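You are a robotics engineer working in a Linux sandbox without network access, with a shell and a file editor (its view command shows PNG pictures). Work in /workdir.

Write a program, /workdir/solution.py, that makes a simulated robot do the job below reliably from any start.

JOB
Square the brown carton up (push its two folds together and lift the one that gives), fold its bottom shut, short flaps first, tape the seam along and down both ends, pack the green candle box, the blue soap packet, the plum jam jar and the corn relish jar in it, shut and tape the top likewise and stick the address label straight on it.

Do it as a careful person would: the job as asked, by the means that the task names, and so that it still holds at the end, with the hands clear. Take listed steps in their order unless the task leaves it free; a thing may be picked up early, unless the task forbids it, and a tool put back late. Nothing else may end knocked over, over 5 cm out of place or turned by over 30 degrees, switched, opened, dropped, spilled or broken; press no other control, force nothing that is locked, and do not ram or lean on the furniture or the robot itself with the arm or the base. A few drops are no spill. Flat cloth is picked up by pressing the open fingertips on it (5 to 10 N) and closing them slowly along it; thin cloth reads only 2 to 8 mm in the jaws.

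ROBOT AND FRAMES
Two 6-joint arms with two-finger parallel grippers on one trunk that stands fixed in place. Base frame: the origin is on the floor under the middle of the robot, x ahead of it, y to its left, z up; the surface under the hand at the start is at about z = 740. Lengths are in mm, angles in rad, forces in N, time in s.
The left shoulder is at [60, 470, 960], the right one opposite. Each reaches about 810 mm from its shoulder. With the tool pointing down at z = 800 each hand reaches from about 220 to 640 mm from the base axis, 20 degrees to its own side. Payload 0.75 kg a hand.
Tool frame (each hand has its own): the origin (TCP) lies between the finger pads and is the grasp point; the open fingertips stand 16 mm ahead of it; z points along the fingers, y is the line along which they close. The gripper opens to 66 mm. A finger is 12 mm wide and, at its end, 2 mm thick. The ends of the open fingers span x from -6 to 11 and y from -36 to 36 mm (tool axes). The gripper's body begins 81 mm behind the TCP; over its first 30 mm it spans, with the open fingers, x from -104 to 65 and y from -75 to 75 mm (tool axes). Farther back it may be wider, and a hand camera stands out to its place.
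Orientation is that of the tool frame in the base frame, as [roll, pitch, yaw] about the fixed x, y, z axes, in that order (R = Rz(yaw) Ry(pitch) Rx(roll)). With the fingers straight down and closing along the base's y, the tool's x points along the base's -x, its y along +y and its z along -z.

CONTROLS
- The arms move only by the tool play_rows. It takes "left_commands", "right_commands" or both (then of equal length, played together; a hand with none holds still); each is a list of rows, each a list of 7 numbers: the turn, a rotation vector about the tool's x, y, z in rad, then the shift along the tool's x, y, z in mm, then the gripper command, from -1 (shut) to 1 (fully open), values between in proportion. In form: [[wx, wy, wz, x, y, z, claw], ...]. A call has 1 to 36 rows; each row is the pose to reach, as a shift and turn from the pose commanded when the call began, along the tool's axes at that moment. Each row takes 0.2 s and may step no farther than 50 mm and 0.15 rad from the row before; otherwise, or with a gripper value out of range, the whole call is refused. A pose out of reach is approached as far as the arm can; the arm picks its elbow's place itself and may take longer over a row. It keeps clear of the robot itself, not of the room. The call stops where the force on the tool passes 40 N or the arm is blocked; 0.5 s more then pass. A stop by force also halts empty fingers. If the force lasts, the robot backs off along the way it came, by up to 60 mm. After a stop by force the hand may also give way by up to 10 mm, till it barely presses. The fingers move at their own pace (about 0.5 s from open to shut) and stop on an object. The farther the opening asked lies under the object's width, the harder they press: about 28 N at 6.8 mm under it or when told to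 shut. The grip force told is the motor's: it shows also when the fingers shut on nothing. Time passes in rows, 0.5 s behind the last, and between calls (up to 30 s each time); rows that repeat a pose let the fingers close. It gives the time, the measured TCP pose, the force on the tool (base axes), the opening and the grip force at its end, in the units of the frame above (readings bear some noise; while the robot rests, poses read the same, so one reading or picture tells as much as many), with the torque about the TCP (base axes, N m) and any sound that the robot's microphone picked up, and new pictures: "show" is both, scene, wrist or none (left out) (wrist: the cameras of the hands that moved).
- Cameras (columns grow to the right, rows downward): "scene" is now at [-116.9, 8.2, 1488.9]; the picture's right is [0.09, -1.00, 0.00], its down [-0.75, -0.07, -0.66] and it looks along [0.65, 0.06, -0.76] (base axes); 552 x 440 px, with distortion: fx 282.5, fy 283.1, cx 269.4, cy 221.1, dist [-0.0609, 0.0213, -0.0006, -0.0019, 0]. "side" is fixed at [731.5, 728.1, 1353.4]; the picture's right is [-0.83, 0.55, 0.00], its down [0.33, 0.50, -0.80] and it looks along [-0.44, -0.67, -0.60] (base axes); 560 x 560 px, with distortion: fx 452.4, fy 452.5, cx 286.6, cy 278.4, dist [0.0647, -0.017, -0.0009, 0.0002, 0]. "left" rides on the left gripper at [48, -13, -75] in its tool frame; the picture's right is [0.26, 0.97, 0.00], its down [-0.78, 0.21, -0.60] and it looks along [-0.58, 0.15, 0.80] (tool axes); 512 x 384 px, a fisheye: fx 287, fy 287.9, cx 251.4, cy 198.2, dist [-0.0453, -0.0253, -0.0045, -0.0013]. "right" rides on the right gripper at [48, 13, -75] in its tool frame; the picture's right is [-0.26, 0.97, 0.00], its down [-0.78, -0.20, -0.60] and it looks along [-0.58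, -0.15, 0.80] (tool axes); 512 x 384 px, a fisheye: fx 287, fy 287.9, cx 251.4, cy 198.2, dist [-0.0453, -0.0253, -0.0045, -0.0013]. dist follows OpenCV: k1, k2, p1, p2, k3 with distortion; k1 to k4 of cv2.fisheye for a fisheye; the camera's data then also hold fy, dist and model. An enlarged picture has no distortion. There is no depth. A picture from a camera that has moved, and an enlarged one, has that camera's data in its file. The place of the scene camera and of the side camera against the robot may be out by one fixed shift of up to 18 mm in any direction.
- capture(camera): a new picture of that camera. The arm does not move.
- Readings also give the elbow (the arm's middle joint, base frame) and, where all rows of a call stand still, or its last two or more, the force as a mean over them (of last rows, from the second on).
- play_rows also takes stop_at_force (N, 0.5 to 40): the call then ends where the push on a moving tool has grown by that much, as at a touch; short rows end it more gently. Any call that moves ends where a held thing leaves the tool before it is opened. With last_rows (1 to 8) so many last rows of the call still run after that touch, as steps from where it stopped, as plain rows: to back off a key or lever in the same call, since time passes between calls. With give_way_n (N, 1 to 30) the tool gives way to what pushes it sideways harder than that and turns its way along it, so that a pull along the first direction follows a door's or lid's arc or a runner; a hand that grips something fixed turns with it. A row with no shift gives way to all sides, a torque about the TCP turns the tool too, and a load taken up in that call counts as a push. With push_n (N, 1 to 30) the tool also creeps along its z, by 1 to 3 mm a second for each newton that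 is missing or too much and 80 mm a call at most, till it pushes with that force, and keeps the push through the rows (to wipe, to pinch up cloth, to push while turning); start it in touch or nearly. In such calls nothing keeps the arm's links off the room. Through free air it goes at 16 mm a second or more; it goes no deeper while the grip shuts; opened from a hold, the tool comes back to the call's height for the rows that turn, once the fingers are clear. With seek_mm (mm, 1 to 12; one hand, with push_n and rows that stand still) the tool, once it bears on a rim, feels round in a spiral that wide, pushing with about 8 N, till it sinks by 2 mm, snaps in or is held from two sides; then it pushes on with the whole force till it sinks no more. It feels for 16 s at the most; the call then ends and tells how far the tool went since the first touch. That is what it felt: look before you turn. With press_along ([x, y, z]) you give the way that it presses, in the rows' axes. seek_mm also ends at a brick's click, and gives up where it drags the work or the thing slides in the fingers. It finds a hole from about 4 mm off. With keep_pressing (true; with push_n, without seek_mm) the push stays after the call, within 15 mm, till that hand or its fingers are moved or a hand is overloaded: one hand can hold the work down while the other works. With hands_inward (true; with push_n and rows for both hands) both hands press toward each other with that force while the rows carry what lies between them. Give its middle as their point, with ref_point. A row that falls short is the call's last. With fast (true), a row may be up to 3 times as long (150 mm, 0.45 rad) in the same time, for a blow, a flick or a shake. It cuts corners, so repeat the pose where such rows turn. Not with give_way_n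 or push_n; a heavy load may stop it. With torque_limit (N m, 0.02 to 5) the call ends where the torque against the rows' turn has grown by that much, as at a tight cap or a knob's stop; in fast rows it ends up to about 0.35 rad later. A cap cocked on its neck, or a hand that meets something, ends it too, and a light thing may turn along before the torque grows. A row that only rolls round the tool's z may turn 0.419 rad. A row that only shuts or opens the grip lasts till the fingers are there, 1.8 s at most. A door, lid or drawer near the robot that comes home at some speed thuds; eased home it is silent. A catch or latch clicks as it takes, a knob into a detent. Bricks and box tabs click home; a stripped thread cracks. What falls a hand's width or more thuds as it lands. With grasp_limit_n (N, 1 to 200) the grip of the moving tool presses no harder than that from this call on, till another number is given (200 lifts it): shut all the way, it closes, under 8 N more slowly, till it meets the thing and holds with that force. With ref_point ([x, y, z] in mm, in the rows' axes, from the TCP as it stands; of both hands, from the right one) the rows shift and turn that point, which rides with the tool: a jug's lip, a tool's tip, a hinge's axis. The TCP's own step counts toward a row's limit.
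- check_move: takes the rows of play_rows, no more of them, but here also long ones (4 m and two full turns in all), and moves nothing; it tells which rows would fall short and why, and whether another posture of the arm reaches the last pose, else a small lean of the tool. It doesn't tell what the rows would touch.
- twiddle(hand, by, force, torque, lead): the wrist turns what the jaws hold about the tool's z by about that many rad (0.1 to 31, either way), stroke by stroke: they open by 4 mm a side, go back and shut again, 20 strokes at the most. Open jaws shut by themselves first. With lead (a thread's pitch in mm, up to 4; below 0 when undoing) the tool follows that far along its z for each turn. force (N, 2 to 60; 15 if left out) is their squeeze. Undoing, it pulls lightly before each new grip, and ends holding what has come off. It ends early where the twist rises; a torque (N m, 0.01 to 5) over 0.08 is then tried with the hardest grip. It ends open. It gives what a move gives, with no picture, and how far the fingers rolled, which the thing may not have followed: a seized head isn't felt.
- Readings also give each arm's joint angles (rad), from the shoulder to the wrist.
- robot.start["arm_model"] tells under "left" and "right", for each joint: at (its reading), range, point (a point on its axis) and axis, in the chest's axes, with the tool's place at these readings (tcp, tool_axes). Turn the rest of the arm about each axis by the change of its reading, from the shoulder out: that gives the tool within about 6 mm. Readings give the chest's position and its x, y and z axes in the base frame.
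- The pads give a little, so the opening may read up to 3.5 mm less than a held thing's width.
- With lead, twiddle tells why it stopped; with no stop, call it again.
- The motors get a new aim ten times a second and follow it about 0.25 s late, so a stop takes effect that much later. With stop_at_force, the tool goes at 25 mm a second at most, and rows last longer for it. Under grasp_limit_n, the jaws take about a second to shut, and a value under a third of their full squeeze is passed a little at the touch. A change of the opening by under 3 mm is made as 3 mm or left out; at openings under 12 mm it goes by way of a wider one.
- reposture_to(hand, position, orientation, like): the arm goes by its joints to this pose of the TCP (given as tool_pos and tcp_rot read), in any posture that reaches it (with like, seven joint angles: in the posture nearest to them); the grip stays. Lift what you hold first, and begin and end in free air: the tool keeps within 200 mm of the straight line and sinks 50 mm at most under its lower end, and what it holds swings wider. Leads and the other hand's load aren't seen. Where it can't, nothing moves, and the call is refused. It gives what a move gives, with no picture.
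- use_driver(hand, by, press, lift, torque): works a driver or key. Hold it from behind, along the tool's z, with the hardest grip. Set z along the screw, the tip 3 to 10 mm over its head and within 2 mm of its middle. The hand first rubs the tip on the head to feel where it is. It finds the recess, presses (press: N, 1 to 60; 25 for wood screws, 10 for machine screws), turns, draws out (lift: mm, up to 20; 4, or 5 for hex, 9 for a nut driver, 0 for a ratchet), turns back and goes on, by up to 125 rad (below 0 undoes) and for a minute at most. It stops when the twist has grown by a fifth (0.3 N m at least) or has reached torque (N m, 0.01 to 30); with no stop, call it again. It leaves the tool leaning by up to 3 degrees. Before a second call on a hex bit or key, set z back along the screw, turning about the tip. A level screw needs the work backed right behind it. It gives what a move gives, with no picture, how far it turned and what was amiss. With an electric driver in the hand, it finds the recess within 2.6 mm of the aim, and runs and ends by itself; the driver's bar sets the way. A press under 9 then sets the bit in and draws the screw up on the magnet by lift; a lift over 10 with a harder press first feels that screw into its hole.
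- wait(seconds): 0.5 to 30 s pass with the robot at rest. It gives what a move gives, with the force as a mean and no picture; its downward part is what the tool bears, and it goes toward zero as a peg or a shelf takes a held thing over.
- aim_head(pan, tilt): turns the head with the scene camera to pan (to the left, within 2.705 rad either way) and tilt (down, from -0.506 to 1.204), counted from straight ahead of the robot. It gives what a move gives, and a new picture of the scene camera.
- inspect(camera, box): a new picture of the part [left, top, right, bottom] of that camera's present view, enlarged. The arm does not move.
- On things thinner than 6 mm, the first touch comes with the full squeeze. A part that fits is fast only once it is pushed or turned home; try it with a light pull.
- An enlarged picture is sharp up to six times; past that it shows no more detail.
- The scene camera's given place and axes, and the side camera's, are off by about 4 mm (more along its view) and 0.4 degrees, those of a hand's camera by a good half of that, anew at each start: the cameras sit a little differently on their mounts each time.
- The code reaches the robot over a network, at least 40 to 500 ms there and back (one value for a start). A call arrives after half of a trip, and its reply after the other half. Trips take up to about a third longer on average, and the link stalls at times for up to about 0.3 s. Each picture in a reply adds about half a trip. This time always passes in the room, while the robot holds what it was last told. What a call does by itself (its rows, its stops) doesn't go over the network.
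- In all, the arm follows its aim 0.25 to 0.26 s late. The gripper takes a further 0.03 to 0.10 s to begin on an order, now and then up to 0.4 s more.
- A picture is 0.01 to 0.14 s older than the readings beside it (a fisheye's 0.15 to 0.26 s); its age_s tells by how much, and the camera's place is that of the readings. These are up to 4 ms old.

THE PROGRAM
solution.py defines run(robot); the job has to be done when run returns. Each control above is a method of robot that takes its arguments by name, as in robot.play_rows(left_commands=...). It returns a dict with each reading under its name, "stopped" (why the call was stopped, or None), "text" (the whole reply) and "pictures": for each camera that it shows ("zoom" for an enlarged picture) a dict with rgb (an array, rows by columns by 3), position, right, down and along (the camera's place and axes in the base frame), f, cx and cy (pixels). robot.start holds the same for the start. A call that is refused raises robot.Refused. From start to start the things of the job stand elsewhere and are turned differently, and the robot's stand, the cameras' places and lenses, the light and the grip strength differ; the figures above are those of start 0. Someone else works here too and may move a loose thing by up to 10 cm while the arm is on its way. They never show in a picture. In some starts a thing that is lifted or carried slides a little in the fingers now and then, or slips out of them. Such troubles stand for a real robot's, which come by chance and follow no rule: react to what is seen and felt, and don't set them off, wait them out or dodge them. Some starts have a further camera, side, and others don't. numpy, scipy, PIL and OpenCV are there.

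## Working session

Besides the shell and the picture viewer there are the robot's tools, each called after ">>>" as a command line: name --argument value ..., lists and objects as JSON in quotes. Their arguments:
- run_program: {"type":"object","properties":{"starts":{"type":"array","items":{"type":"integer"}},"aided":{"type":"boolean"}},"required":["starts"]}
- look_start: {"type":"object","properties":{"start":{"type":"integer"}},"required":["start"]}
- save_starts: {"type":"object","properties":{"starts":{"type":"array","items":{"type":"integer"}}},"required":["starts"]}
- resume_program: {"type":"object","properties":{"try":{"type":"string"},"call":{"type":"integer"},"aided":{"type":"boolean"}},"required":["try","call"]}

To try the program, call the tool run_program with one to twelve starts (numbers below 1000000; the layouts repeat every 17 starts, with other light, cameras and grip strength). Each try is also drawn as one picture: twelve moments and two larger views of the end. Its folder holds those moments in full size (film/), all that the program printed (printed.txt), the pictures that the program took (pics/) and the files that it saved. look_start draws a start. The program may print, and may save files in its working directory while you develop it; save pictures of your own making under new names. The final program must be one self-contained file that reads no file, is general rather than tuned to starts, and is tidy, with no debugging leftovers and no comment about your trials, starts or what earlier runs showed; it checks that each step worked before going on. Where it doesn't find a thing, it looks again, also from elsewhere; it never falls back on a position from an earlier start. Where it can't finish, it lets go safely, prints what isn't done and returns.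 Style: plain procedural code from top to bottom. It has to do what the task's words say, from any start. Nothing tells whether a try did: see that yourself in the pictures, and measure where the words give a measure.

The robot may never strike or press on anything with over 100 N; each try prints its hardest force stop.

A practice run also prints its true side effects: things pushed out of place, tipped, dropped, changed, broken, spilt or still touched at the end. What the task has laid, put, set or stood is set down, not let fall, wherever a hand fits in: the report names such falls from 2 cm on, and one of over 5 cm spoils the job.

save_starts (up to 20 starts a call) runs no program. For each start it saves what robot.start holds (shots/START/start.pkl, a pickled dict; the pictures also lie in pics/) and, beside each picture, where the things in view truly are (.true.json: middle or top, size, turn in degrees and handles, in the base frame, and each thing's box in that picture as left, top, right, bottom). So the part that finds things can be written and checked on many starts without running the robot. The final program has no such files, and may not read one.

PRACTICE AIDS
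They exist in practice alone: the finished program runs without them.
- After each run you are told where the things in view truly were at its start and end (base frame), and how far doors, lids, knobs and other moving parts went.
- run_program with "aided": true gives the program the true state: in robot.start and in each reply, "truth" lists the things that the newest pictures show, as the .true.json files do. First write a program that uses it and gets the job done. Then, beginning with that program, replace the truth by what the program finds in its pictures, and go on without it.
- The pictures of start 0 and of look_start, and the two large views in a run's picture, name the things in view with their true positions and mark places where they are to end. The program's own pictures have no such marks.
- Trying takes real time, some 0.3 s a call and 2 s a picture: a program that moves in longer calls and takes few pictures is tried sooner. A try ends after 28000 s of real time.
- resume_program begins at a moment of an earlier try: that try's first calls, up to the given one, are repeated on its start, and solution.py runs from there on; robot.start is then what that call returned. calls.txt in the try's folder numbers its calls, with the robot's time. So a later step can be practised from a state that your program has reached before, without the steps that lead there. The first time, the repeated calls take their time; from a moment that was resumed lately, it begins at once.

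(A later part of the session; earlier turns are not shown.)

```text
truly, parts that move: brown carton front bottom flap turns from 90 (shut) to 0 (open) degrees: 0 at the start, -0.9 to 90.5 on the way, 53.5 at the end; brown carton left bottom flap turns from 90 (shut) to 0 (open) degrees: 0 at the start, 0 to 172 on the way, 91.1 at the end; brown carton back bottom flap turns from 90 (shut) to 0 (open) degrees: 0 at the start, -13.4 to 90.4 on the way, 53.5 at the end; brown carton left wall turns from 90 (shut) to 0 (open) degrees: 2 at the start, 2 to 135 on the way, 87.7 at the end; brown carton back wall turns from 90 (shut) to 0 (open) degrees: 178 at the start, 45 to 178 on the way, 92.3 at the end; brown carton front top flap turns from 90 (shut) to 0 (open) degrees: 0 at the start, -2.4 to 1.4 on the way, 1.1 at the end; brown carton left top flap turns from 90 (shut) to 0 (open) degrees: 0 at the start, 0 to 1.2 on the way, 1 at the end; brown carton back top flap turns from 90 (shut) to 0 (open) degrees: 0 at the start, 0 to 4.4 on the way, 1.2 at the end
seal: stopped in row 5 (left hand): the arm was blocked; the commanded pose is now the measured one
seal: stopped in row 5 (left hand): the arm was blocked; the commanded pose is now the measured one
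seal: the long flaps are not held shut
seal: the long flaps are not held shut
seal: the long flaps are not held shut
seal: the long flaps are not held shut
Not done: shutting and taping the bottom, turning the carton over, packing the green candle box, packing the blue soap packet, packing the plum jam jar, packing the corn relish jar, shutting and taping the top, sticking the label on, putting the tape gun back

start 157: the program ran to its end; ended at 1602 s after 758 calls; force stops 1, the hardest at 40 N; side effects: none; picture: runs/120_start157/film.png
truly, at the start (base frame, mm): brown carton middle [339.0, 39.0, 742.0], turned -77.0 degrees; green candle box middle [309.0, 364.0, 760.0], turned -99.0 degrees; brown carton inside top [296.0, 29.0, 828.0], turned -77.0 degrees; blue soap packet middle [314.0, 245.0, 755.0], turned 4.0 degrees; plum jam jar middle [228.0, 348.0, 773.0], turned 45.0 degrees; corn relish jar middle [223.0, 235.0, 773.0], turned -61.0 degrees; address label middle [408.0, -361.0, 815.0], turned -88.0 degrees; red tape gun middle [451.0, 422.0, 769.0], turned -97.0 degrees; brown carton left bottom flap middle [244.0, 53.0, 749.0], turned to 0.0 degrees (shut 90.0, open 0.0); brown carton front bottom flap middle [248.0, 17.0, 742.0], turned to 0.0 degrees (shut 90.0, open 0.0); brown carton left wall middle [331.0, 73.0, 749.0], turned to 2.0 degrees (shut 90.0, open 0.0); brown carton back bottom flap middle [286.0, -148.0, 752.0], turned to 0.0 degrees (shut 90.0, open 0.0); brown carton back wall middle [378.0, -127.0, 752.0], turned to 178.0 degrees (shut 90.0, open 0.0); brown carton left top flap middle [419.0, 93.0, 749.0], turned to 0.0 degrees (shut 90.0, open 0.0); brown carton front top flap middle [431.0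, 60.0, 742.0], turned to 0.0 degrees (shut 90.0, open 0.0); brown carton right bottom flap middle [298.0, -181.0, 745.0], turned to -0.0 degrees (shut 90.0, open 0.0)
truly, at the end (base frame, mm): brown carton middle [326.0, 82.0, 792.0], turned 41.0 degrees; green candle box middle [440.0, 3.0, 767.0], turned 40.0 degrees; brown carton inside top [382.0, 17.0, 748.0], turned 41.0 degrees; blue soap packet middle [442.0, -13.0, 801.0], turned 39.0 degrees; plum jam jar middle [417.0, 74.0, 781.0], turned -94.0 degrees; corn relish jar middle [370.0, 31.0, 777.0], turned -19.0 degrees; address label middle [408.0, -361.0, 815.0], turned -88.0 degrees; red tape gun middle [451.0, 413.0, 769.0], turned -98.0 degrees; label feeder middle [434.0, -360.0, 777.0], turned -88.0 degrees
truly, parts that move: brown carton left bottom flap turns from 90 (shut) to 0 (open) degrees: 0 at the start, 0 to 172 on the way, 89.9 at the end; brown carton front bottom flap turns from 90 (shut) to 0 (open) degrees: 0 at the start, -1 to 90.7 on the way, 90 at the end; brown carton left wall turns from 90 (shut) to 0 (open) degrees: 2 at the start, 2 to 135 on the way, 90 at the end; brown carton back bottom flap turns from 90 (shut) to 0 (open) degrees: 0 at the start, -14.7 to 90.5 on the way, 90 at the end; brown carton back wall turns from 90 (shut) to 0 (open) degrees: 178 at the start, 45 to 178 on the way, 90 at the end; brown carton left top flap turns from 90 (shut) to 0 (open) degrees: 0 at the start, 0 to 160.9 on the way, 89.5 at the end; brown carton front top flap turns from 90 (shut) to 0 (open) degrees: 0 at the start, -105.3 to 90.3 on the way, 47.8 at the end; brown carton right bottom flap turns from 90 (shut) to 0 (open) degrees: -0 at the start, -0 to 172 on the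 way, 89.7 at the end
seal: stopped in row 4 (left hand): the arm was blocked; the commanded pose is now the measured one
turn_top_up: stopped in row 24 (left hand): the force on the tool passed its limit at 40 N (the readings are from after the stop); the commanded pose is now the measured one
seal: stopped in row 4 (left hand): the arm was blocked; the commanded pose is now the measured one
seal: stopped in row 5 (left hand): the arm was blocked; the commanded pose is now the measured one
seal: the long flaps are not held shut
seal: the long flaps are not held shut
seal: the long flaps are not held shut
seal: the long flaps are not held shut
Not done: shutting and taping the top, sticking the label on, putting the tape gun back

start 158: the program ran to its end; ended at 1112 s after 617 calls; force stops 0; side effects: none; picture: runs/120_start158/film.png
truly, at the start (base frame, mm): brown carton middle [315.0, 105.0, 742.0], turned -90.0 degrees; green candle box middle [301.0, 426.0, 760.0], turned 119.0 degrees; brown carton inside top [270.0, 105.0, 828.0], turned -90.0 degrees; blue soap packet middle [302.0, 311.0, 755.0], turned -111.0 degrees; plum jam jar middle [205.0, 405.0, 773.0], turned -90.0 degrees; corn relish jar middle [205.0, 305.0, 773.0], turned -90.0 degrees; address label middle [395.0, -300.0, 815.0], turned -90.0 degrees; red tape gun middle [450.0, 406.0, 769.0], turned -82.0 degrees; label feeder middle [421.0, -300.0, 777.0], turned -90.0 degrees; brown carton left top flap middle [405.0, 140.0, 749.0], turned to 0.0 degrees (shut 90.0, open 0.0); brown carton left wall middle [315.0, 140.0, 749.0], turned to 2.0 degrees (shut 90.0, open 0.0); brown carton front top flap middle [409.0, 105.0, 742.0], turned to 0.0 degrees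 (shut 90.0, open 0.0); brown carton left bottom flap middle [225.0, 140.0, 749.0], turned to 0.0 degrees (shut 90.0, open 0.0)
truly, at the end (base frame, mm): brown carton middle [315.0, 95.0, 792.0], turned 44.0 degrees; green candle box middle [442.0, 25.0, 767.0], turned 44.0 degrees; brown carton inside top [375.0, 32.0, 748.0], turned 44.0 degrees; blue soap packet middle [450.0, 21.0, 802.0], turned 47.0 degrees; plum jam jar middle [413.0, 99.0, 781.0], turned 135.0 degrees; corn relish jar middle [364.0, 51.0, 777.0], turned -46.0 degrees; address label middle [411.0, 0.0, 845.0], turned -45.0 degrees; red tape gun middle [449.0, 419.0, 769.0], turned -89.0 degrees; label feeder middle [421.0, -300.0, 777.0], turned -90.0 degrees
truly, parts that move: brown carton left top flap turns from 90 (shut) to 0 (open) degrees: 0 at the start, 0 to 163.1 on the way, 89.9 at the end; brown carton left wall turns from 90 (shut) to 0 (open) degrees: 2 at the start, 2 to 135 on the way, 88.3 at the end; brown carton front top flap turns from 90 (shut) to 0 (open) degrees: 0 at the start, -84.6 to 90.3 on the way, 90.1 at the end; brown carton left bottom flap turns from 90 (shut) to 0 (open) degrees: 0 at the start, 0 to 172 on the way, 89.7 at the end; brown carton front bottom flap turns from 90 (shut) to 0 (open) degrees: 0 at the start, -0.8 to 90.4 on the way, 90 at the end; brown carton back top flap turns from 90 (shut) to 0 (open) degrees: 0 at the start, -81.1 to 90.3 on the way, 90.2 at the end; brown carton back bottom flap turns from 90 (shut) to 0 (open) degrees: 0 at the start, -13 to 90.4 on the way, 90 at the end; brown carton back wall turns from 90 (shut) to 0 (open) degrees: 178 at the start, 45 to 178 on the way, 91.7 at the end
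The carton is packed, taped and labelled.

start 159: the program ran to its end; ended at 1182 s after 598 calls; force stops 0; side effects: none; picture: runs/120_start159/film.png
truly, at the start (base frame, mm): brown carton middle [306.0, -20.0, 742.0], turned -93.0 degrees; green candle box middle [287.0, 407.0, 760.0], turned 162.0 degrees; brown carton inside top [262.0, -18.0, 828.0], turned -93.0 degrees; blue soap packet middle [327.0, 176.0, 755.0], turned 84.0 degrees; plum jam jar middle [253.0, 296.0, 773.0], turned 9.0 degrees; corn relish jar middle [242.0, 206.0, 773.0], turned -81.0 degrees; address label middle [434.0, -411.0, 815.0], turned -126.0 degrees; brown carton back wall middle [298.0, -189.0, 752.0], turned to 178.0 degrees (shut 90.0, open 0.0); brown carton back top flap middle [392.0, -194.0, 752.0], turned to 0.0 degrees (shut 90.0, open 0.0); brown carton front top flap middle [400.0, -24.0, 742.0], turned to 0.0 degrees (shut 90.0, open 0.0); brown carton left top flap middle [398.0, 11.0, 749.0], turned to 0.0 degrees (shut 90.0, open 0.0); brown carton left wall middle [308.0, 15.0, 749.0], turned to 2.0 degrees (shut 90.0, open 0.0); brown carton back bottom flap middle [204.0, -185.0, 752.0], turned to 0.0 degrees (shut 90.0, open 0.0); brown carton front bottom flap middle [213.0, -15.0, 742.0], turned to 0.0 degrees (shut 90.0, open 0.0); brown carton left bottom flap middle [218.0, 20.0, 749.0], turned to 0.0 degrees (shut 90.0, open 0.0); red tape gun middle [498.0, 318.0, 769.0], turned -81.0 degrees
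truly, at the end (base frame, mm): brown carton middle [325.0, 92.0, 792.0], turned 41.0 degrees; green candle box middle [447.0, 11.0, 767.0], turned 41.0 degrees; brown carton inside top [382.0, 27.0, 748.0], turned 41.0 degrees; blue soap packet middle [450.0, 11.0, 802.0], turned -138.0 degrees; plum jam jar middle [421.0, 88.0, 781.0], turned -159.0 degrees; corn relish jar middle [367.0, 43.0, 777.0], turned -71.0 degrees; address label middle [413.0, -2.0, 845.0], turned -47.0 degrees; label feeder middle [454.0, -426.0, 777.0], turned -126.0 degrees; red tape gun middle [501.0, 319.0, 769.0], turned -81.0 degrees
truly, parts that move: brown carton back wall turns from 90 (shut) to 0 (open) degrees: 178 at the start, 45 to 178 on the way, 90.6 at the end; brown carton back top flap turns from 90 (shut) to 0 (open) degrees: 0 at the start, -79.1 to 90.3 on the way, 90.2 at the end; brown carton front top flap turns from 90 (shut) to 0 (open) degrees: 0 at the start, -83.4 to 90.3 on the way, 90.1 at the end; brown carton left top flap turns from 90 (shut) to 0 (open) degrees: 0 at the start, 0 to 159.4 on the way, 89.9 at the end; brown carton left wall turns from 90 (shut) to 0 (open) degrees: 2 at the start, 2 to 135 on the way, 89.4 at the end; brown carton back bottom flap turns from 90 (shut) to 0 (open) degrees: 0 at the start, -13.5 to 90.5 on the way, 90 at the end; brown carton front bottom flap turns from 90 (shut) to 0 (open) degrees: 0 at the start, -1.3 to 90.6 on the way, 90 at the end; brown carton left bottom flap turns from 90 (shut) to 0 (open) degrees: 0 at the start, 0 to 166.6 on the way, 89.7 at the end
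The carton is packed, taped and labelled.

start 160: the program ran to its end; ended at 1084 s after 552 calls; force stops 0; side effects: none; picture: runs/120_start160/film.png
truly, at the start (base frame, mm): brown carton middle [403.0, 64.0, 742.0], turned -90.0 degrees; green candle box middle [413.0, 453.0, 760.0], turned -109.0 degrees; brown carton inside top [358.0, 64.0, 828.0], turned -90.0 degrees; blue soap packet middle [441.0, 319.0, 755.0], turned -40.0 degrees; plum jam jar middle [288.0, 420.0, 773.0], turned -90.0 degrees; corn relish jar middle [305.0, 323.0, 773.0], turned -60.0 degrees; address label middle [471.0, -297.0, 815.0], turned -98.0 degrees; brown carton front bottom flap middle [309.0, 65.0, 742.0], turned to 0.0 degrees (shut 90.0, open 0.0); brown carton left bottom flap middle [313.0, 100.0, 749.0], turned to 0.0 degrees (shut 90.0, open 0.0); brown carton left wall middle [403.0, 99.0, 749.0], turned to 2.0 degrees (shut 90.0, open 0.0); brown carton back bottom flap middle [307.0, -105.0, 752.0], turned to 0.0 degrees (shut 90.0, open 0.0); brown carton back wall middle [401.0, -106.0, 752.0], turned to 178.0 degrees (shut 90.0, open 0.0); brown carton right bottom flap middle [311.0, -140.0, 745.0], turned to -0.0 degrees (shut 90.0, open 0.0); brown carton front top flap middle [496.0, 63.0, 742.0], turned to 0.0 degrees (shut 90.0, open 0.0); brown carton left top flap middle [493.0, 98.0, 749.0], turned to 0.0 degrees (shut 90.0, open 0.0); brown carton back top flap middle [495.0, -107.0, 752.0], turned to 0.0 degrees (shut 90.0, open 0.0)
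truly, at the end (base frame, mm): brown carton middle [325.0, 85.0, 792.0], turned 41.0 degrees; green candle box middle [437.0, 3.0, 767.0], turned 42.0 degrees; brown carton inside top [381.0, 19.0, 748.0], turned 41.0 degrees; blue soap packet middle [448.0, 0.0, 802.0], turned -138.0 degrees; plum jam jar middle [419.0, 80.0, 781.0], turned -138.0 degrees; corn relish jar middle [365.0, 37.0, 777.0], turned -18.0 degrees; address label middle [414.0, -13.0, 845.0], turned -49.0 degrees; red tape gun middle [584.0, 433.0, 769.0], turned -94.0 degrees; label feeder middle [497.0, -300.0, 777.0], turned -98.0 degrees
truly, parts that move: brown carton front bottom flap turns from 90 (shut) to 0 (open) degrees: 0 at the start, -0.7 to 90.5 on the way, 90 at the end; brown carton left bottom flap turns from 90 (shut) to 0 (open) degrees: 0 at the start, 0 to 168.6 on the way, 89.7 at the end; brown carton left wall turns from 90 (shut) to 0 (open) degrees: 2 at the start, 2 to 135 on the way, 89.6 at the end; brown carton back bottom flap turns from 90 (shut) to 0 (open) degrees: 0 at the start, -18.9 to 90.4 on the way, 90 at the end; brown carton back wall turns from 90 (shut) to 0 (open) degrees: 178 at the start, 45 to 178 on the way, 90.4 at the end; brown carton right bottom flap turns from 90 (shut) to 0 (open) degrees: -0 at the start, -0 to 172 on the way, 89.7 at the end; brown carton front top flap turns from 90 (shut) to 0 (open) degrees: 0 at the start, -86.2 to 90.3 on the way, 90.1 at the end; brown carton left top flap turns from 90 (shut) to 0 (open) degrees: 0 at the start, 0 to 163 on the way, 90 at the end
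The carton is packed, taped and labelled.

start 161: the program ran to its end; ended at 1162 s after 622 calls; force stops 0; side effects: none; picture: runs/120_start161/film.png
truly, at the start (base frame, mm): brown carton middle [447.0, -31.0, 742.0], turned -68.0 degrees; green candle box middle [499.0, 329.0, 760.0], turned -92.0 degrees; brown carton inside top [405.0, -47.0, 828.0], turned -68.0 degrees; blue soap packet middle [513.0, 203.0, 755.0], turned 61.0 degrees; plum jam jar middle [382.0, 314.0, 773.0], turned -113.0 degrees; corn relish jar middle [398.0, 206.0, 773.0], turned -77.0 degrees; address label middle [656.0, -368.0, 815.0], turned -80.0 degrees; brown carton back bottom flap middle [422.0, -223.0, 752.0], turned to 0.0 degrees (shut 90.0, open 0.0); brown carton front bottom flap middle [359.0, -65.0, 742.0], turned to 0.0 degrees (shut 90.0, open 0.0); brown carton left bottom flap middle [350.0, -31.0, 749.0], turned to 0.0 degrees (shut 90.0, open 0.0); brown carton back wall middle [509.0, -188.0, 752.0], turned to 178.0 degrees (shut 90.0, open 0.0); brown carton left wall middle [434.0, 2.0, 749.0], turned to 2.0 degrees (shut 90.0, open 0.0); brown carton back top flap middle [596.0, -154.0, 752.0], turned to 0.0 degrees (shut 90.0, open 0.0); brown carton front top flap middle [534.0, 4.0, 742.0], turned to 0.0 degrees (shut 90.0, open 0.0); brown carton left top flap middle [517.0, 35.0, 749.0], turned to 0.0 degrees (shut 90.0, open 0.0); label feeder middle [681.0, -364.0, 777.0], turned -80.0 degrees
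truly, at the end (base frame, mm): brown carton middle [343.0, 63.0, 792.0], turned 45.0 degrees; green candle box middle [467.0, -9.0, 767.0], turned -136.0 degrees; brown carton inside top [405.0, 2.0, 748.0], turned 45.0 degrees; blue soap packet middle [473.0, -12.0, 802.0], turned -134.0 degrees; plum jam jar middle [434.0, 61.0, 781.0], turned -128.0 degrees; corn relish jar middle [384.0, 16.0, 777.0], turned -61.0 degrees; address label middle [440.0, -32.0, 845.0], turned -44.0 degrees
truly, parts that move: brown carton back bottom flap turns from 90 (shut) to 0 (open) degrees: 0 at the start, -11.9 to 90.3 on the way, 90 at the end; brown carton front bottom flap turns from 90 (shut) to 0 (open) degrees: 0 at the start, -1.7 to 90.5 on the way, 90 at the end; brown carton left bottom flap turns from 90 (shut) to 0 (open) degrees: 0 at the start, 0 to 169.4 on the way, 89.7 at the end; brown carton back wall turns from 90 (shut) to 0 (open) degrees: 178 at the start, 45 to 178 on the way, 88.5 at the end; brown carton left wall turns from 90 (shut) to 0 (open) degrees: 2 at the start, 2 to 135 on the way, 91.5 at the end; brown carton back top flap turns from 90 (shut) to 0 (open) degrees: 0 at the start, -78.5 to 90.1 on the way, 90.1 at the end; brown carton front top flap turns from 90 (shut) to 0 (open) degrees: 0 at the start, -84.3 to 90.3 on the way, 90 at the end; brown carton left top flap turns from 90 (shut) to 0 (open) degrees: 0 at the start, 0 to 163 on the way, 89.8 at the end
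The carton is packed, taped and labelled.

start 162: the program ran to its end; ended at 1155 s after 599 calls; force stops 0; side effects: none; picture: runs/120_start162/film.png
truly, at the start (base frame, mm): brown carton middle [466.0, -82.0, 742.0], turned -109.0 degrees; green candle box middle [473.0, 333.0, 760.0], turned -102.0 degrees; brown carton inside top [424.0, -68.0, 828.0], turned -109.0 degrees; blue soap packet middle [472.0, 110.0, 755.0], turned -12.0 degrees; plum jam jar middle [369.0, 322.0, 773.0], turned -14.0 degrees; corn relish jar middle [360.0, 135.0, 773.0], turned 38.0 degrees; address label middle [574.0, -412.0, 815.0], turned -79.0 degrees; brown carton back bottom flap middle [322.0, -213.0, 752.0], turned to 0.0 degrees (shut 90.0, open 0.0); brown carton front bottom flap middle [377.0, -52.0, 742.0], turned to 0.0 degrees (shut 90.0, open 0.0); brown carton back wall middle [411.0, -243.0, 752.0], turned to 178.0 degrees (shut 90.0, open 0.0); brown carton left bottom flap middle [392.0, -20.0, 749.0], turned to 0.0 degrees (shut 90.0, open 0.0); brown carton left wall middle [477.0, -49.0, 749.0], turned to 2.0 degrees (shut 90.0, open 0.0); brown carton back top flap middle [500.0, -273.0, 752.0], turned to 0.0 degrees (shut 90.0, open 0.0); brown carton front top flap middle [555.0, -112.0, 742.0], turned to 0.0 degrees (shut 90.0, open 0.0); brown carton left top flap middle [562.0, -78.0, 749.0], turned to 0.0 degrees (shut 90.0, open 0.0); label feeder middle [599.0, -407.0, 777.0], turned -79.0 degrees
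truly, at the end (base frame, mm): brown carton middle [324.0, 85.0, 792.0], turned 44.0 degrees; green candle box middle [446.0, 5.0, 767.0], turned -136.0 degrees; brown carton inside top [383.0, 23.0, 748.0], turned 44.0 degrees; blue soap packet middle [448.0, 6.0, 802.0], turned -137.0 degrees; plum jam jar middle [412.0, 81.0, 781.0], turned -1.0 degrees; corn relish jar middle [363.0, 36.0, 777.0], turned 81.0 degrees; address label middle [410.0, -6.0, 845.0], turned -46.0 degrees; label feeder middle [599.0, -407.0, 777.0], turned -79.0 degrees
truly, parts that move: brown carton back bottom flap turns from 90 (shut) to 0 (open) degrees: 0 at the start, -14.9 to 90.5 on the way, 90 at the end; brown carton front bottom flap turns from 90 (shut) to 0 (open) degrees: 0 at the start, -0.7 to 90.6 on the way, 90 at the end; brown carton back wall turns from 90 (shut) to 0 (open) degrees: 178 at the start, 45 to 178 on the way, 90.7 at the end; brown carton left bottom flap turns from 90 (shut) to 0 (open) degrees: 0 at the start, 0 to 172 on the way, 89.8 at the end; brown carton left wall turns from 90 (shut) to 0 (open) degrees: 2 at the start, 2 to 135 on the way, 89.3 at the end; brown carton back top flap turns from 90 (shut) to 0 (open) degrees: 0 at the start, -78.7 to 90.3 on the way, 90.2 at the end; brown carton front top flap turns from 90 (shut) to 0 (open) degrees: 0 at the start, -86.1 to 90.3 on the way, 90.1 at the end; brown carton left top flap turns from 90 (shut) to 0 (open) degrees: 0 at the start, 0 to 162.9 on the way, 89.9 at the end
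The carton is packed, taped and labelled.

start 163: the program ran to its end; ended at 1045 s after 588 calls; force stops 0; side effects: none; picture: runs/120_start163/film.png
truly, at the start (base frame, mm): brown carton middle [458.0, -57.0, 742.0], turned -93.0 degrees; green candle box middle [422.0, 253.0, 760.0], turned -20.0 degrees; brown carton inside top [413.0, -55.0, 828.0], turned -93.0 degrees; blue soap packet middle [459.0, 398.0, 755.0], turned 127.0 degrees; plum jam jar middle [347.0, 357.0, 773.0], turned 126.0 degrees; corn relish jar middle [340.0, 148.0, 773.0], turned -83.0 degrees; address label middle [463.0, -422.0, 815.0], turned -121.0 degrees; brown carton back bottom flap middle [356.0, -222.0, 752.0], turned to 0.0 degrees (shut 90.0, open 0.0); brown carton front bottom flap middle [364.0, -53.0, 742.0], turned to 0.0 degrees (shut 90.0, open 0.0); brown carton left bottom flap middle [369.0, -18.0, 749.0], turned to 0.0 degrees (shut 90.0, open 0.0); brown carton right bottom flap middle [359.0, -258.0, 745.0], turned to -0.0 degrees (shut 90.0, open 0.0); brown carton back wall middle [450.0, -226.0, 752.0], turned to 178.0 degrees (shut 90.0, open 0.0); brown carton left wall middle [459.0, -22.0, 749.0], turned to 2.0 degrees (shut 90.0, open 0.0); brown carton right wall middle [449.0, -262.0, 745.0], turned to 2.0 degrees (shut 90.0, open 0.0); red tape gun middle [620.0, 272.0, 769.0], turned -94.0 degrees; brown carton back top flap middle [544.0, -230.0, 752.0], turned to 0.0 degrees (shut 90.0, open 0.0)
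truly, at the end (base frame, mm): brown carton middle [324.0, 88.0, 792.0], turned 46.0 degrees; green candle box middle [450.0, 13.0, 767.0], turned -135.0 degrees; brown carton inside top [386.0, 27.0, 748.0], turned 46.0 degrees; blue soap packet middle [451.0, 8.0, 802.0], turned 46.0 degrees; plum jam jar middle [419.0, 88.0, 781.0], turned -37.0 degrees; corn relish jar middle [369.0, 39.0, 777.0], turned -98.0 degrees; address label middle [421.0, 4.0, 845.0], turned -44.0 degrees; label feeder middle [485.0, -435.0, 777.0], turned -121.0 degrees
truly, parts that move: brown carton back bottom flap turns from 90 (shut) to 0 (open) degrees: 0 at the start, -12.6 to 90.4 on the way, 90 at the end; brown carton front bottom flap turns from 90 (shut) to 0 (open) degrees: 0 at the start, -0.8 to 90.4 on the way, 90 at the end; brown carton left bottom flap turns from 90 (shut) to 0 (open) degrees: 0 at the start, 0 to 169 on the way, 89.7 at the end; brown carton right bottom flap turns from 90 (shut) to 0 (open) degrees: -0 at the start, -0 to 172 on the way, 89.7 at the end; brown carton back wall turns from 90 (shut) to 0 (open) degrees: 178 at the start, 45 to 178 on the way, 90.8 at the end; brown carton left wall turns from 90 (shut) to 0 (open) degrees: 2 at the start, 2 to 135 on the way, 89.2 at the end; brown carton right wall turns from 90 (shut) to 0 (open) degrees: 2 at the start, 2 to 135 on the way, 89.2 at the end; brown carton back top flap turns from 90 (shut) to 0 (open) degrees: 0 at the start, -78.4 to 90.3 on the way, 90.2 at the end
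The carton is packed, taped and labelled.

start 164: the program ran to its end; ended at 1926 s after 891 calls; force stops 1, the hardest at 40 N; side effects: none; picture: runs/120_start164/film.png
truly, at the start (base frame, mm): brown carton middle [322.0, 52.0, 742.0], turned -80.0 degrees; green candle box middle [359.0, 437.0, 760.0], turned -92.0 degrees; brown carton inside top [278.0, 45.0, 828.0], turned -80.0 degrees; blue soap packet middle [363.0, 340.0, 755.0], turned -1.0 degrees; plum jam jar middle [282.0, 440.0, 773.0], turned -179.0 degrees; corn relish jar middle [273.0, 312.0, 773.0], turned -25.0 degrees; address label middle [407.0, -308.0, 815.0], turned -123.0 degrees; brown carton left wall middle [316.0, 87.0, 749.0], turned to 2.0 degrees (shut 90.0, open 0.0); brown carton front top flap middle [414.0, 68.0, 742.0], turned to 0.0 degrees (shut 90.0, open 0.0); brown carton left top flap middle [405.0, 102.0, 749.0], turned to 0.0 degrees (shut 90.0, open 0.0); brown carton back wall middle [351.0, -115.0, 752.0], turned to 178.0 degrees (shut 90.0, open 0.0); brown carton back top flap middle [443.0, -99.0, 752.0], turned to 0.0 degrees (shut 90.0, open 0.0); brown carton front bottom flap middle [229.0, 37.0, 742.0], turned to 0.0 degrees (shut 90.0, open 0.0); brown carton left bottom flap middle [227.0, 72.0, 749.0], turned to 0.0 degrees (shut 90.0, open 0.0); brown carton right wall middle [356.0, -150.0, 745.0], turned to 2.0 degrees (shut 90.0, open 0.0); brown carton back bottom flap middle [258.0, -131.0, 752.0], turned to 0.0 degrees (shut 90.0, open 0.0)
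truly, at the end (base frame, mm): brown carton middle [314.0, 85.0, 792.0], turned 44.0 degrees; green candle box middle [438.0, 10.0, 767.0], turned 44.0 degrees; brown carton inside top [374.0, 23.0, 748.0], turned 44.0 degrees; blue soap packet middle [442.0, 11.0, 802.0], turned -136.0 degrees; plum jam jar middle [407.0, 87.0, 781.0], turned 106.0 degrees; corn relish jar middle [358.0, 35.0, 777.0], turned 19.0 degrees; address label middle [410.0, 0.0, 845.0], turned -44.0 degrees; label feeder middle [429.0, -322.0, 777.0], turned -123.0 degrees; red tape gun middle [517.0, 440.0, 769.0], turned -100.0 degrees
truly, parts that move: brown carton left wall turns from 90 (shut) to 0 (open) degrees: 2 at the start, 2 to 135 on the way, 89.7 at the end; brown carton front top flap turns from 90 (shut) to 0 (open) degrees: 0 at the start, -81.5 to 90.3 on the way, 90.1 at the end; brown carton left top flap turns from 90 (shut) to 0 (open) degrees: 0 at the start, 0 to 161.7 on the way, 90 at the end; brown carton back wall turns from 90 (shut) to 0 (open) degrees: 178 at the start, 45 to 178 on the way, 90.3 at the end; brown carton back top flap turns from 90 (shut) to 0 (open) degrees: 0 at the start, -84.9 to 90.3 on the way, 90.2 at the end; brown carton front bottom flap turns from 90 (shut) to 0 (open) degrees: 0 at the start, -1.3 to 90.5 on the way, 90 at the end; brown carton left bottom flap turns from 90 (shut) to 0 (open) degrees: 0 at the start, 0 to 171.1 on the way, 89.7 at the end; brown carton right wall turns from 90 (shut) to 0 (open) degrees: 2 at the start, 2 to 135 on the way, 89.7 at the end
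seal: stopped in row 5 (right hand): the force on the tool passed its limit at 40 N (the readings are from after the stop); the commanded pose is now the measured one
seal: the long flaps are not held shut
The carton is packed, taped and labelled.
```

View /workdir/runs/120_start156/film.png

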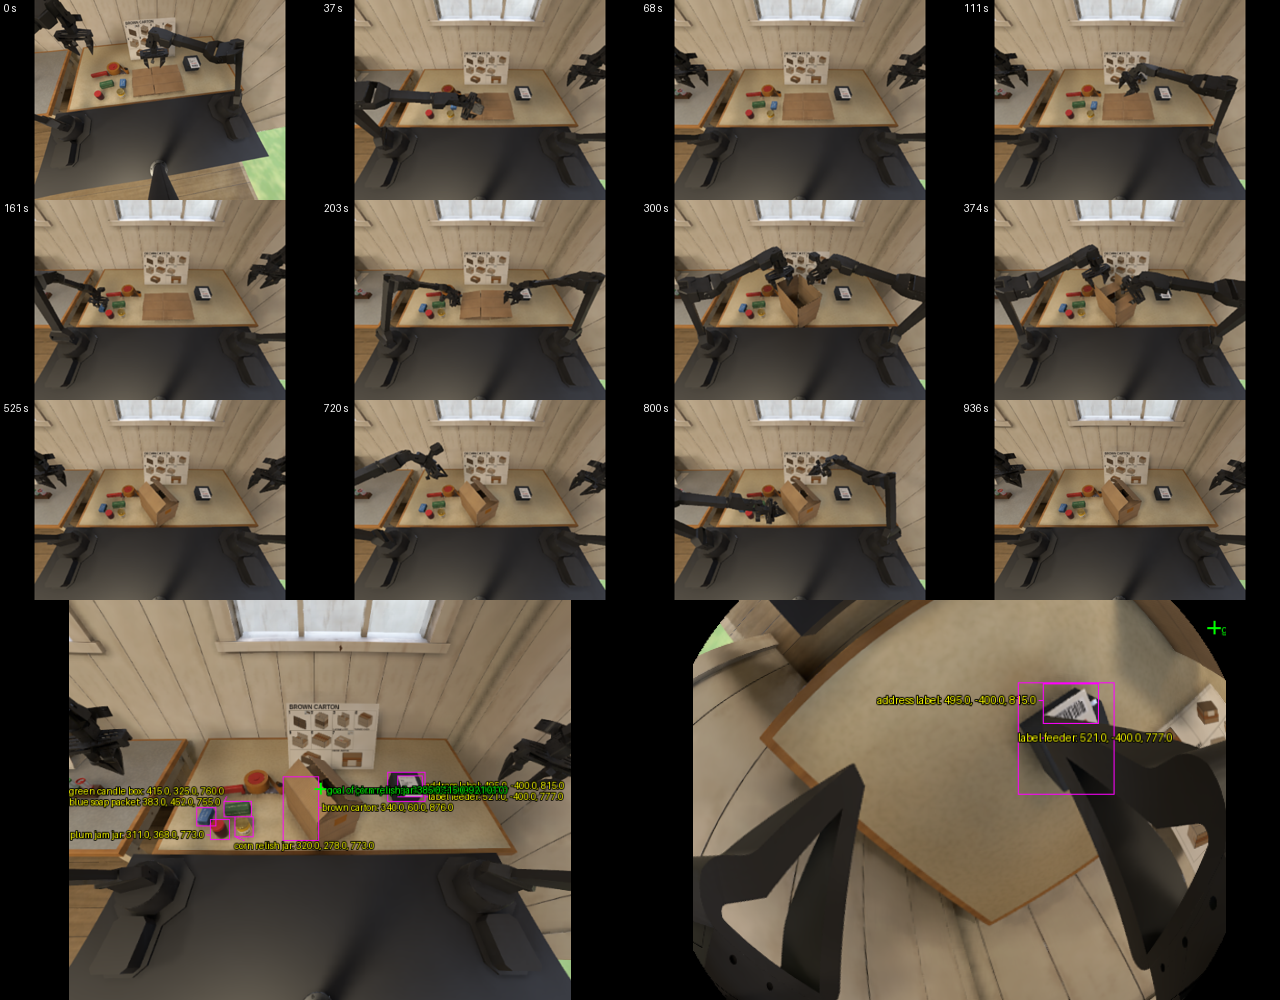

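```bash
cd /workdir; cp solution.py fallback_120.py; ls runs/120_start156; grep -n "blocked\|limit" runs/120_start156/calls.txt runs/120_start157/calls.txt runs/120_start164/calls.txt | cut -c1-260; head -5 runs/120_start156/calls.txt; cat tmp/frc.py; cat tmp/pic.py
```

```text
calls.txt
film
film.png
pics
printed.txt
solution.py
1 3.7 s play_rows
2 10.3 s play_rows
3 11.7 s aim_head
4 12.2 s inspect
5 12.7 s inspect
"""frc.py RUN START first last"""
import sys,pickle,glob,numpy as np
np.set_printoptions(precision=1,suppress=True,linewidth=200)
d=glob.glob(f'/workdir/runs/{int(sys.argv[1]):03d}_start{sys.argv[2]}')[0]; f=open(d+'/forces.pkl','rb')
while True:
    try: c,r=pickle.load(f)
    except EOFError: break
    if int(sys.argv[3])<=c<=int(sys.argv[4]): print(c,*[f"{h[0]} p={np.array(v[2]).round()} d={v[0][0]-v[2]} F={v[4]}" for h,v in r.items() if len(sys.argv)<6 or h[0]==sys.argv[5]])
"""pic.py RUN START COLS SCALE call... : montage of the zooms taken at those calls"""
import sys,glob; sys.path.insert(0,'/workdir/tmp'); from mont import mont
def files(run,start,calls):
    d=glob.glob(f'/workdir/runs/{int(run):03d}_start{start}')[0]; L=[l.split() for l in open(d+'/calls.txt')]
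    cs=[int(l[0]) for l in L if l[3] in('inspect','capture','aim_head')]; fs=[f for f in sorted(glob.glob(d+'/pics/*.png')) if '/000_' not in f]
    m=dict(zip(cs[::-1],fs[::-1])); return [m[min(m,key=lambda k:abs(k-int(c)))] for c in calls]
if __name__=='__main__': mont(files(sys.argv[1],sys.argv[2],sys.argv[5:]),int(sys.argv[3]),'/workdir/tmp/m.png',float(sys.argv[4]))
```

```bash
cd /workdir && sed -n 225,330p work1.py; sed -n 362,470p work1.py; cat mk.py stages.txt
```

```text
        flap, normal = M @ [0, cosd(bent), sind(bent)], M @ [0, -sind(bent), cosd(bent)]
        point = wall + M @ [offset, HIGH / 2, 0] + (FLAP - 17) * flap
        return point, axes(M[:, 0] * sind(slant) - flap * cosd(slant), flip * normal), opening

    lying = np.c_[u, n, Z]
    pinch = key(start, lying, 22, OPEN)
    keys = [shifted(pinch, -55 * pinch[1][:, 2] - 20 * Z), shifted(pinch, -10 * Z), shifted(pinch, 0, 0)]
    for t, height in ((0, 125), (0.05, 175), (0.15, 190), (0.3, 200), (0.5, 200), (0.75, 190), (1, 170), (1, 132)):
        M = turn(Z, (STATION_YAW - yaw_of(u)) * t**delay) @ turn(u, 90 * t) @ lying
        middle = (start + (goal - start) * t) * [1, 1, 0] + (TABLE + height) * Z
        keys.append(key(middle + M @ [-20 * t, 0, SHORT / 2], M, np.interp(t, [0.5, 1], [22, 3]), 0))
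    return keys + [shifted(keys[-1], 0, OPEN), shifted(keys[-1], -55 * keys[-1][1][:, 2], OPEN)]


def stand_up():
    """The left hand keeps the carton open while the right one takes it and stands it up."""
    def holding(along):
        keys = [tips_at(upper_wall() + along * WORLD['box']['u'], slanting(azimuth, lean, flip), 0)
                for azimuth in (180, 210, 240) for lean in (25, 40) for flip in (1, -1)]
        return [[shifted(k, 45 * Z), shifted(k, -3 * Z), shifted(k, 60 * Z)] for k in keys]

    over_base = np.clip(100 + SHORT * cosd(WORLD['box']['wall']), 0, 55)  # pressed beyond its base, it may tip
    along = next((a for a in np.arange(over_base, 100, 15) if rate('left', holding(a))[0] > 20), 100)
    held = approach({'left': lambda: holding(along)}, look_at_carton, ('carton',))['left']
    ARM['left']['force'] = -5 * Z
    move('left', held[1], step=12)
    note('left holds')
    ease('right')
    nudge('right', 45 * Z - 15 * WORLD['box']['u'], step=12)
    look_at_carton(walls=(0, -25, -60))
    if WORLD['box']['wall'] > 125:
        nudge('left', SHORT * (sind(122) - sind(WORLD['box']['wall'])) * Z, step=6)
        look_at_carton(walls=(0, -25, -60))
    if WORLD['box']['wall'] < 75:
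        raise Trouble('the carton fell shut again')
    turned = max(0, yaw_of(WORLD['box']['u']) - 97)
    ways = [(slant - turned, offset, delay, flip) for slant in (35, 45, 25) for offset in (0, -35)
            for delay in (1, 0.5, 2) for flip in (1, -1)]
    keys = approach({'right': lambda: [carrying_keys(*way) for way in ways]}, look_at_carton)['right']
    move('right', keys[1], step=15)
    move('right', keys[2], keys[2], keys[2], step=5)
    note('pinched')
    if not 1 < gap('right') < 7:
        raise Trouble('the flap is not between the fingers')
    ease('left')
    move('left', held[2], step=20)
    park('left')
    WORLD['doubts'].append({'state': 'standing', 'middle': WORLD['station'], 'u': heading(STATION_YAW), 'wall': 82})
    move('right', *keys[3:-3], step=22)
    if gap('right') < 1:
        raise Trouble('the carton slipped out of the fingers')
    move('right', keys[-3], step=8); peek(); note('down')
    jaws('right', OPEN)
    move('right', keys[-1], step=15)
    set_box(**WORLD['doubts'][-1])
    look_at_carton(walls=(0, -15, 12))


def open_carton():
    if WORLD['box']['state'] == 'lying':
        WORLD['doubts'] = [{'state': 'lying', 'u': WORLD['box']['u'], 'wall': wall} for wall in (2.2, 25, 45, 85, 115)]
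        clear_goods()
        if WORLD['box']['wall'] < 8:
            free_carton()
            clear_goods()
        if WORLD['box']['wall'] < 84:
            square_up()
        stand_up()


# --------------------------------------------------------- folding the flaps

def front_wall():
    """The middle of the front wall's upper crease, also while the carton is askew."""
    wall = WORLD['box']['wall']
    return at((SHORT / 2 + 2) * cosd(wall), (SHORT / 2 + 2) * sind(wall), 0)


def draw_into_place(middle, yaw):
    """Pinch the front flap from above and draw the carton there."""
    def keys(tilt, lean, flip):
        def key(crease, u, opening, tilt):
            R = turn(u, -tilt) @ axes(-Z * cosd(lean) - u * sind(lean), flip * np.cross(Z, u))
            return tips_at(crease + 40 * u + tilt / 2 * np.cross(Z, u) + 61 * Z, R, opening)

        place = middle + (SHORT / 2 + 2) * heading(yaw + 90) + (at(0, 0, -1)[2] - TABLE) * Z
        pinch = key(front_wall(), WORLD['box']['u'], OPEN, tilt)
        return [shifted(pinch, 50 * Z), pinch, shifted(pinch, 0, 0), key(place, heading(yaw), 0, 0)]

    way = approach({'left': lambda: [keys(tilt, lean, flip) for tilt in (0, 15) for lean in (0, 10, 20)
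                                     for flip in (1, -1)]}, look_at_carton)['left']
    move('left', way[1], step=15)
    jaws('left', 0)
    if not 1 < gap('left') < 7:
        raise Trouble('the front flap is not between the fingers')
    move('left', way[3], step=12)
    set_box(middle=middle - SHORT / 2 * cosd(WORLD['box']['wall']) * heading(yaw), u=heading(yaw))


def release_flap():
    jaws('left', OPEN)
    nudge('left', 60 * Z)


def taping_place():
    """Where the left arm can bear the gun at both ends of the carton, and the gun's handle passes the leaflet."""
    steps = ((0, 66, 3, 60, 53), (15, 66, 5, 60, 53), (30, 64, 6, 54, 56), (45, 60, 6, 44, 61),
             (60, 56, 5, 28, 68), (75, 52, 4, 16, 78), (90, 48, 2, 0, 80), (105, 46, 0, 0, 80))
    return [key(wall - 8, -25, 64, 60, 53), key(wall, 0, 64, 60, 53)] + [
        key(90, r * sind(fold) + more, r * cosd(fold), opening, across)
        for fold, r, more, opening, across in steps]


def creasing_keys(end, first, last, roll, flip):
    """Astride an end wall, one finger folds the short flap in and squeezes it against the wall.

    Bent that far, the flap springs back only to level.
    """
    u, n = box_axes()
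    R = axes(-(Z * cosd(roll) + n * sind(roll)) * cosd(24) - end * u * sind(24), flip * end * u)
    steps = ((0, 66, 66), (25, 62, 66), (45, 56, 66), (70, 50, 66), (90, 48, 66), (110, 48, 66),
             (125, 47, 58), (140, 44, 44), (155, 40, 26), (165, 38, 15), (170, 38, 8))
    keys = [tips_at(on_short_flap(end, 0, r, fold), R, opening, -flip)
            for fold, r, opening in steps if first <= fold <= last]
    way_out = [k for k in keys[:0:-1]] + [shifted(keys[1], 55 * Z - 15 * end * u)]
    return [shifted(keys[0], 20 * end * u + 8 * Z)] + keys + way_out


def crease(hand, end, first, last=170):
    keys = approach({hand: lambda: [creasing_keys(end, first, last, roll, flip)
                                    for roll in (0, 10, 20, 30, -10) for flip in (1, -1)]},
                    look_at_carton)[hand]
    half = len(keys) // 2 + 1
    move(hand, *keys[1:half], step=6)
    note('creased')
    move(hand, *keys[half:], step=10)


def fold_bottom_short_flaps():
    draw_into_place(WORLD['station'], STATION_YAW)
    for _ in range(3):
        look_at_carton(walls=(0, -15, 15))
        keys = approach({'right': lambda: [squaring_keys(lean) for lean in (55, 50)]}, look_at_carton)['right']
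        move('right', *keys[1:], step=6)
        note('squared')
        set_box(middle=WORLD['station'], wall=88, folds=[0, 0, 0, 95])
        look_at_carton()
        if abs(WORLD['box']['wall'] - 90) < 7:
            break
        move('right', *keys[::-1], step=12)
        set_box(folds=[0, 0, 0, 15])
    else:
        raise Trouble('the carton does not come square')
    R = aim('right')[1]
    move('right', tips_at(on_short_flap(-1, 0, 48, 80), R, 0), tips_at(on_short_flap(-1, 0, 52, 50), R, 10),
         tips_at(at(-128, 0, 48), R, 40), tips_at(at(-140, 0, 10), R, 56), tips_at(at(-136, 0, -22), R, 56),
         tips_at(at(-127, 0, -22), R, 56), step=14)
    release_flap()
    set_box(folds=[0, 0, 0, 50])
    crease('left', 1, 0)
    set_box(folds=[0, 92, 0, 50])
    withdraw('right', 30)
    crease('right', -1, 25)
    set_box(folds=[0, 92, 0, 92])
    look_at_carton()


def long_flap_keys(side, a, first, R):
    keys = [tips_at(on_long_flap(side, a, 60, fold), R, 0) for fold in range(first, 91, 15)]
    return [shifted(keys[0], (25 - first) * side * box_axes()[1]), *keys, shifted(keys[-1], -5 * Z)]


def front_flap_options(first):
    return [long_flap_keys(1, 88, first, slanting(azimuth, lean, flip))
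            for azimuth in (-90, -110) for lean in (40, 46) for flip in (1, -1)]


def back_flap_keys(first):
    """The shut fingers fold the back flap; in five more keys one of them reaches over the seam."""
    R = slanting(40, 43, 1)
    point, raised = on_long_flap(-1, 80, 60, 90) - 6 * Z, turn(turn(Z, 40) @ box_axes()[0], 12) @ R
    return [*long_flap_keys(-1, 80, first, R), *[tips_at(point, raised, w, 1) for w in (0, 22, 44, OPEN)],
            tips_at(point - 4 * Z, R, OPEN, 1)]


def hold_seam(keys):
    """The right hand takes over both long flaps, which frees the left one."""
    set_box(folds=[88, 92, 88, 92])
    WORLD['doubts'] = [{'folds': [50, 92, back, 92]} for back in (50, -40)]
    note('folded'); peek()
    move('right', *keys, step=7, bend=4)
    bear('right', 9)
    note('holding')
    n = box_axes()[1]
    move('left', shifted(aim('left'), 20 * n + 40 * Z), shifted(aim('left'), 100 * n + 100 * Z))
    if likeliest(look_at_carton(), [{}, *WORLD['doubts']]) or lag('right', -Z) > 32:
        raise Trouble('the long flaps are not held shut')


def hold_taped_seam():
    keys = approach({'right': lambda: [[shifted(back_flap_keys(0)[-1], up * Z) for up in (60, 0)]]}, look_at_carton)
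    move('right', keys['right'][1], step=10)
    bear('right', 9)


def fold_long_flaps():
    first = -45 if min(WORLD['box']['folds']) < 0 else 0
    keys = approach({'left': lambda: front_flap_options(first), 'right': lambda: [back_flap_keys(first)]}, look_at_carton)
    play({'left': keys['left'][1:], 'right': keys['right'][1:-5]}, step=7)
    hold_seam(keys['right'][-5:])
"""mk.py FIRST LAST [TRY_FOLDER] : solution.py for the stages FIRST..LAST (resumed at FIRST from that try)"""
import sys,pickle,base64,glob,re,os
ALL=[l.strip() for l in open('stages.txt') if l.strip()]
def source(extra=''):
    return ''.join(open(f).read() for f in ['core.py','model.py','sight.py','look1.py']+sorted(glob.glob('work?.py'))+['dev.py'])+(open('exp.py').read() if os.path.exists('exp.py') else '')+extra
if __name__=='__main__':
    a,b=sys.argv[1:3]; stages=ALL[ALL.index(a):ALL.index(b)+1] if b in ALL else b.split(";")
    extra=f'\nSTAGES={stages!r}\n'
    if len(sys.argv)>3:
        d=glob.glob(f'runs/{int(sys.argv[3]):03d}_start'+(sys.argv[4] if len(sys.argv)>4 else '*'))[0]; marks=[l for l in open(d+'/log.txt') if '=====' in l]
        line=[l for l in marks if l.split('===== ')[1].strip()==a] or [marks[-1]]
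        call=int(line[0][1:].split()[0]); f=open(d+'/state.pkl','rb')
        while True:
            s=pickle.load(f)
            if s[0]==call: break
        extra+=f'CALLS={call}\nSAVED={base64.b64encode(s[1])!r}\n'; print('resume',os.path.basename(d),'call',call,line[0].strip())
    open('solution.py','w').write(source(extra))
survey
calibrate
open_carton
fold_bottom_short_flaps
turn_for_taping
seal
check_gun
turn_top_up
turn_for_taping2
spread_flaps
pack,'green candle box'
pack,'blue soap packet'
pack,'plum jam jar'
pack,'corn relish jar'
seal2
lay_label
let_label_go
press_label
check_gun2
```

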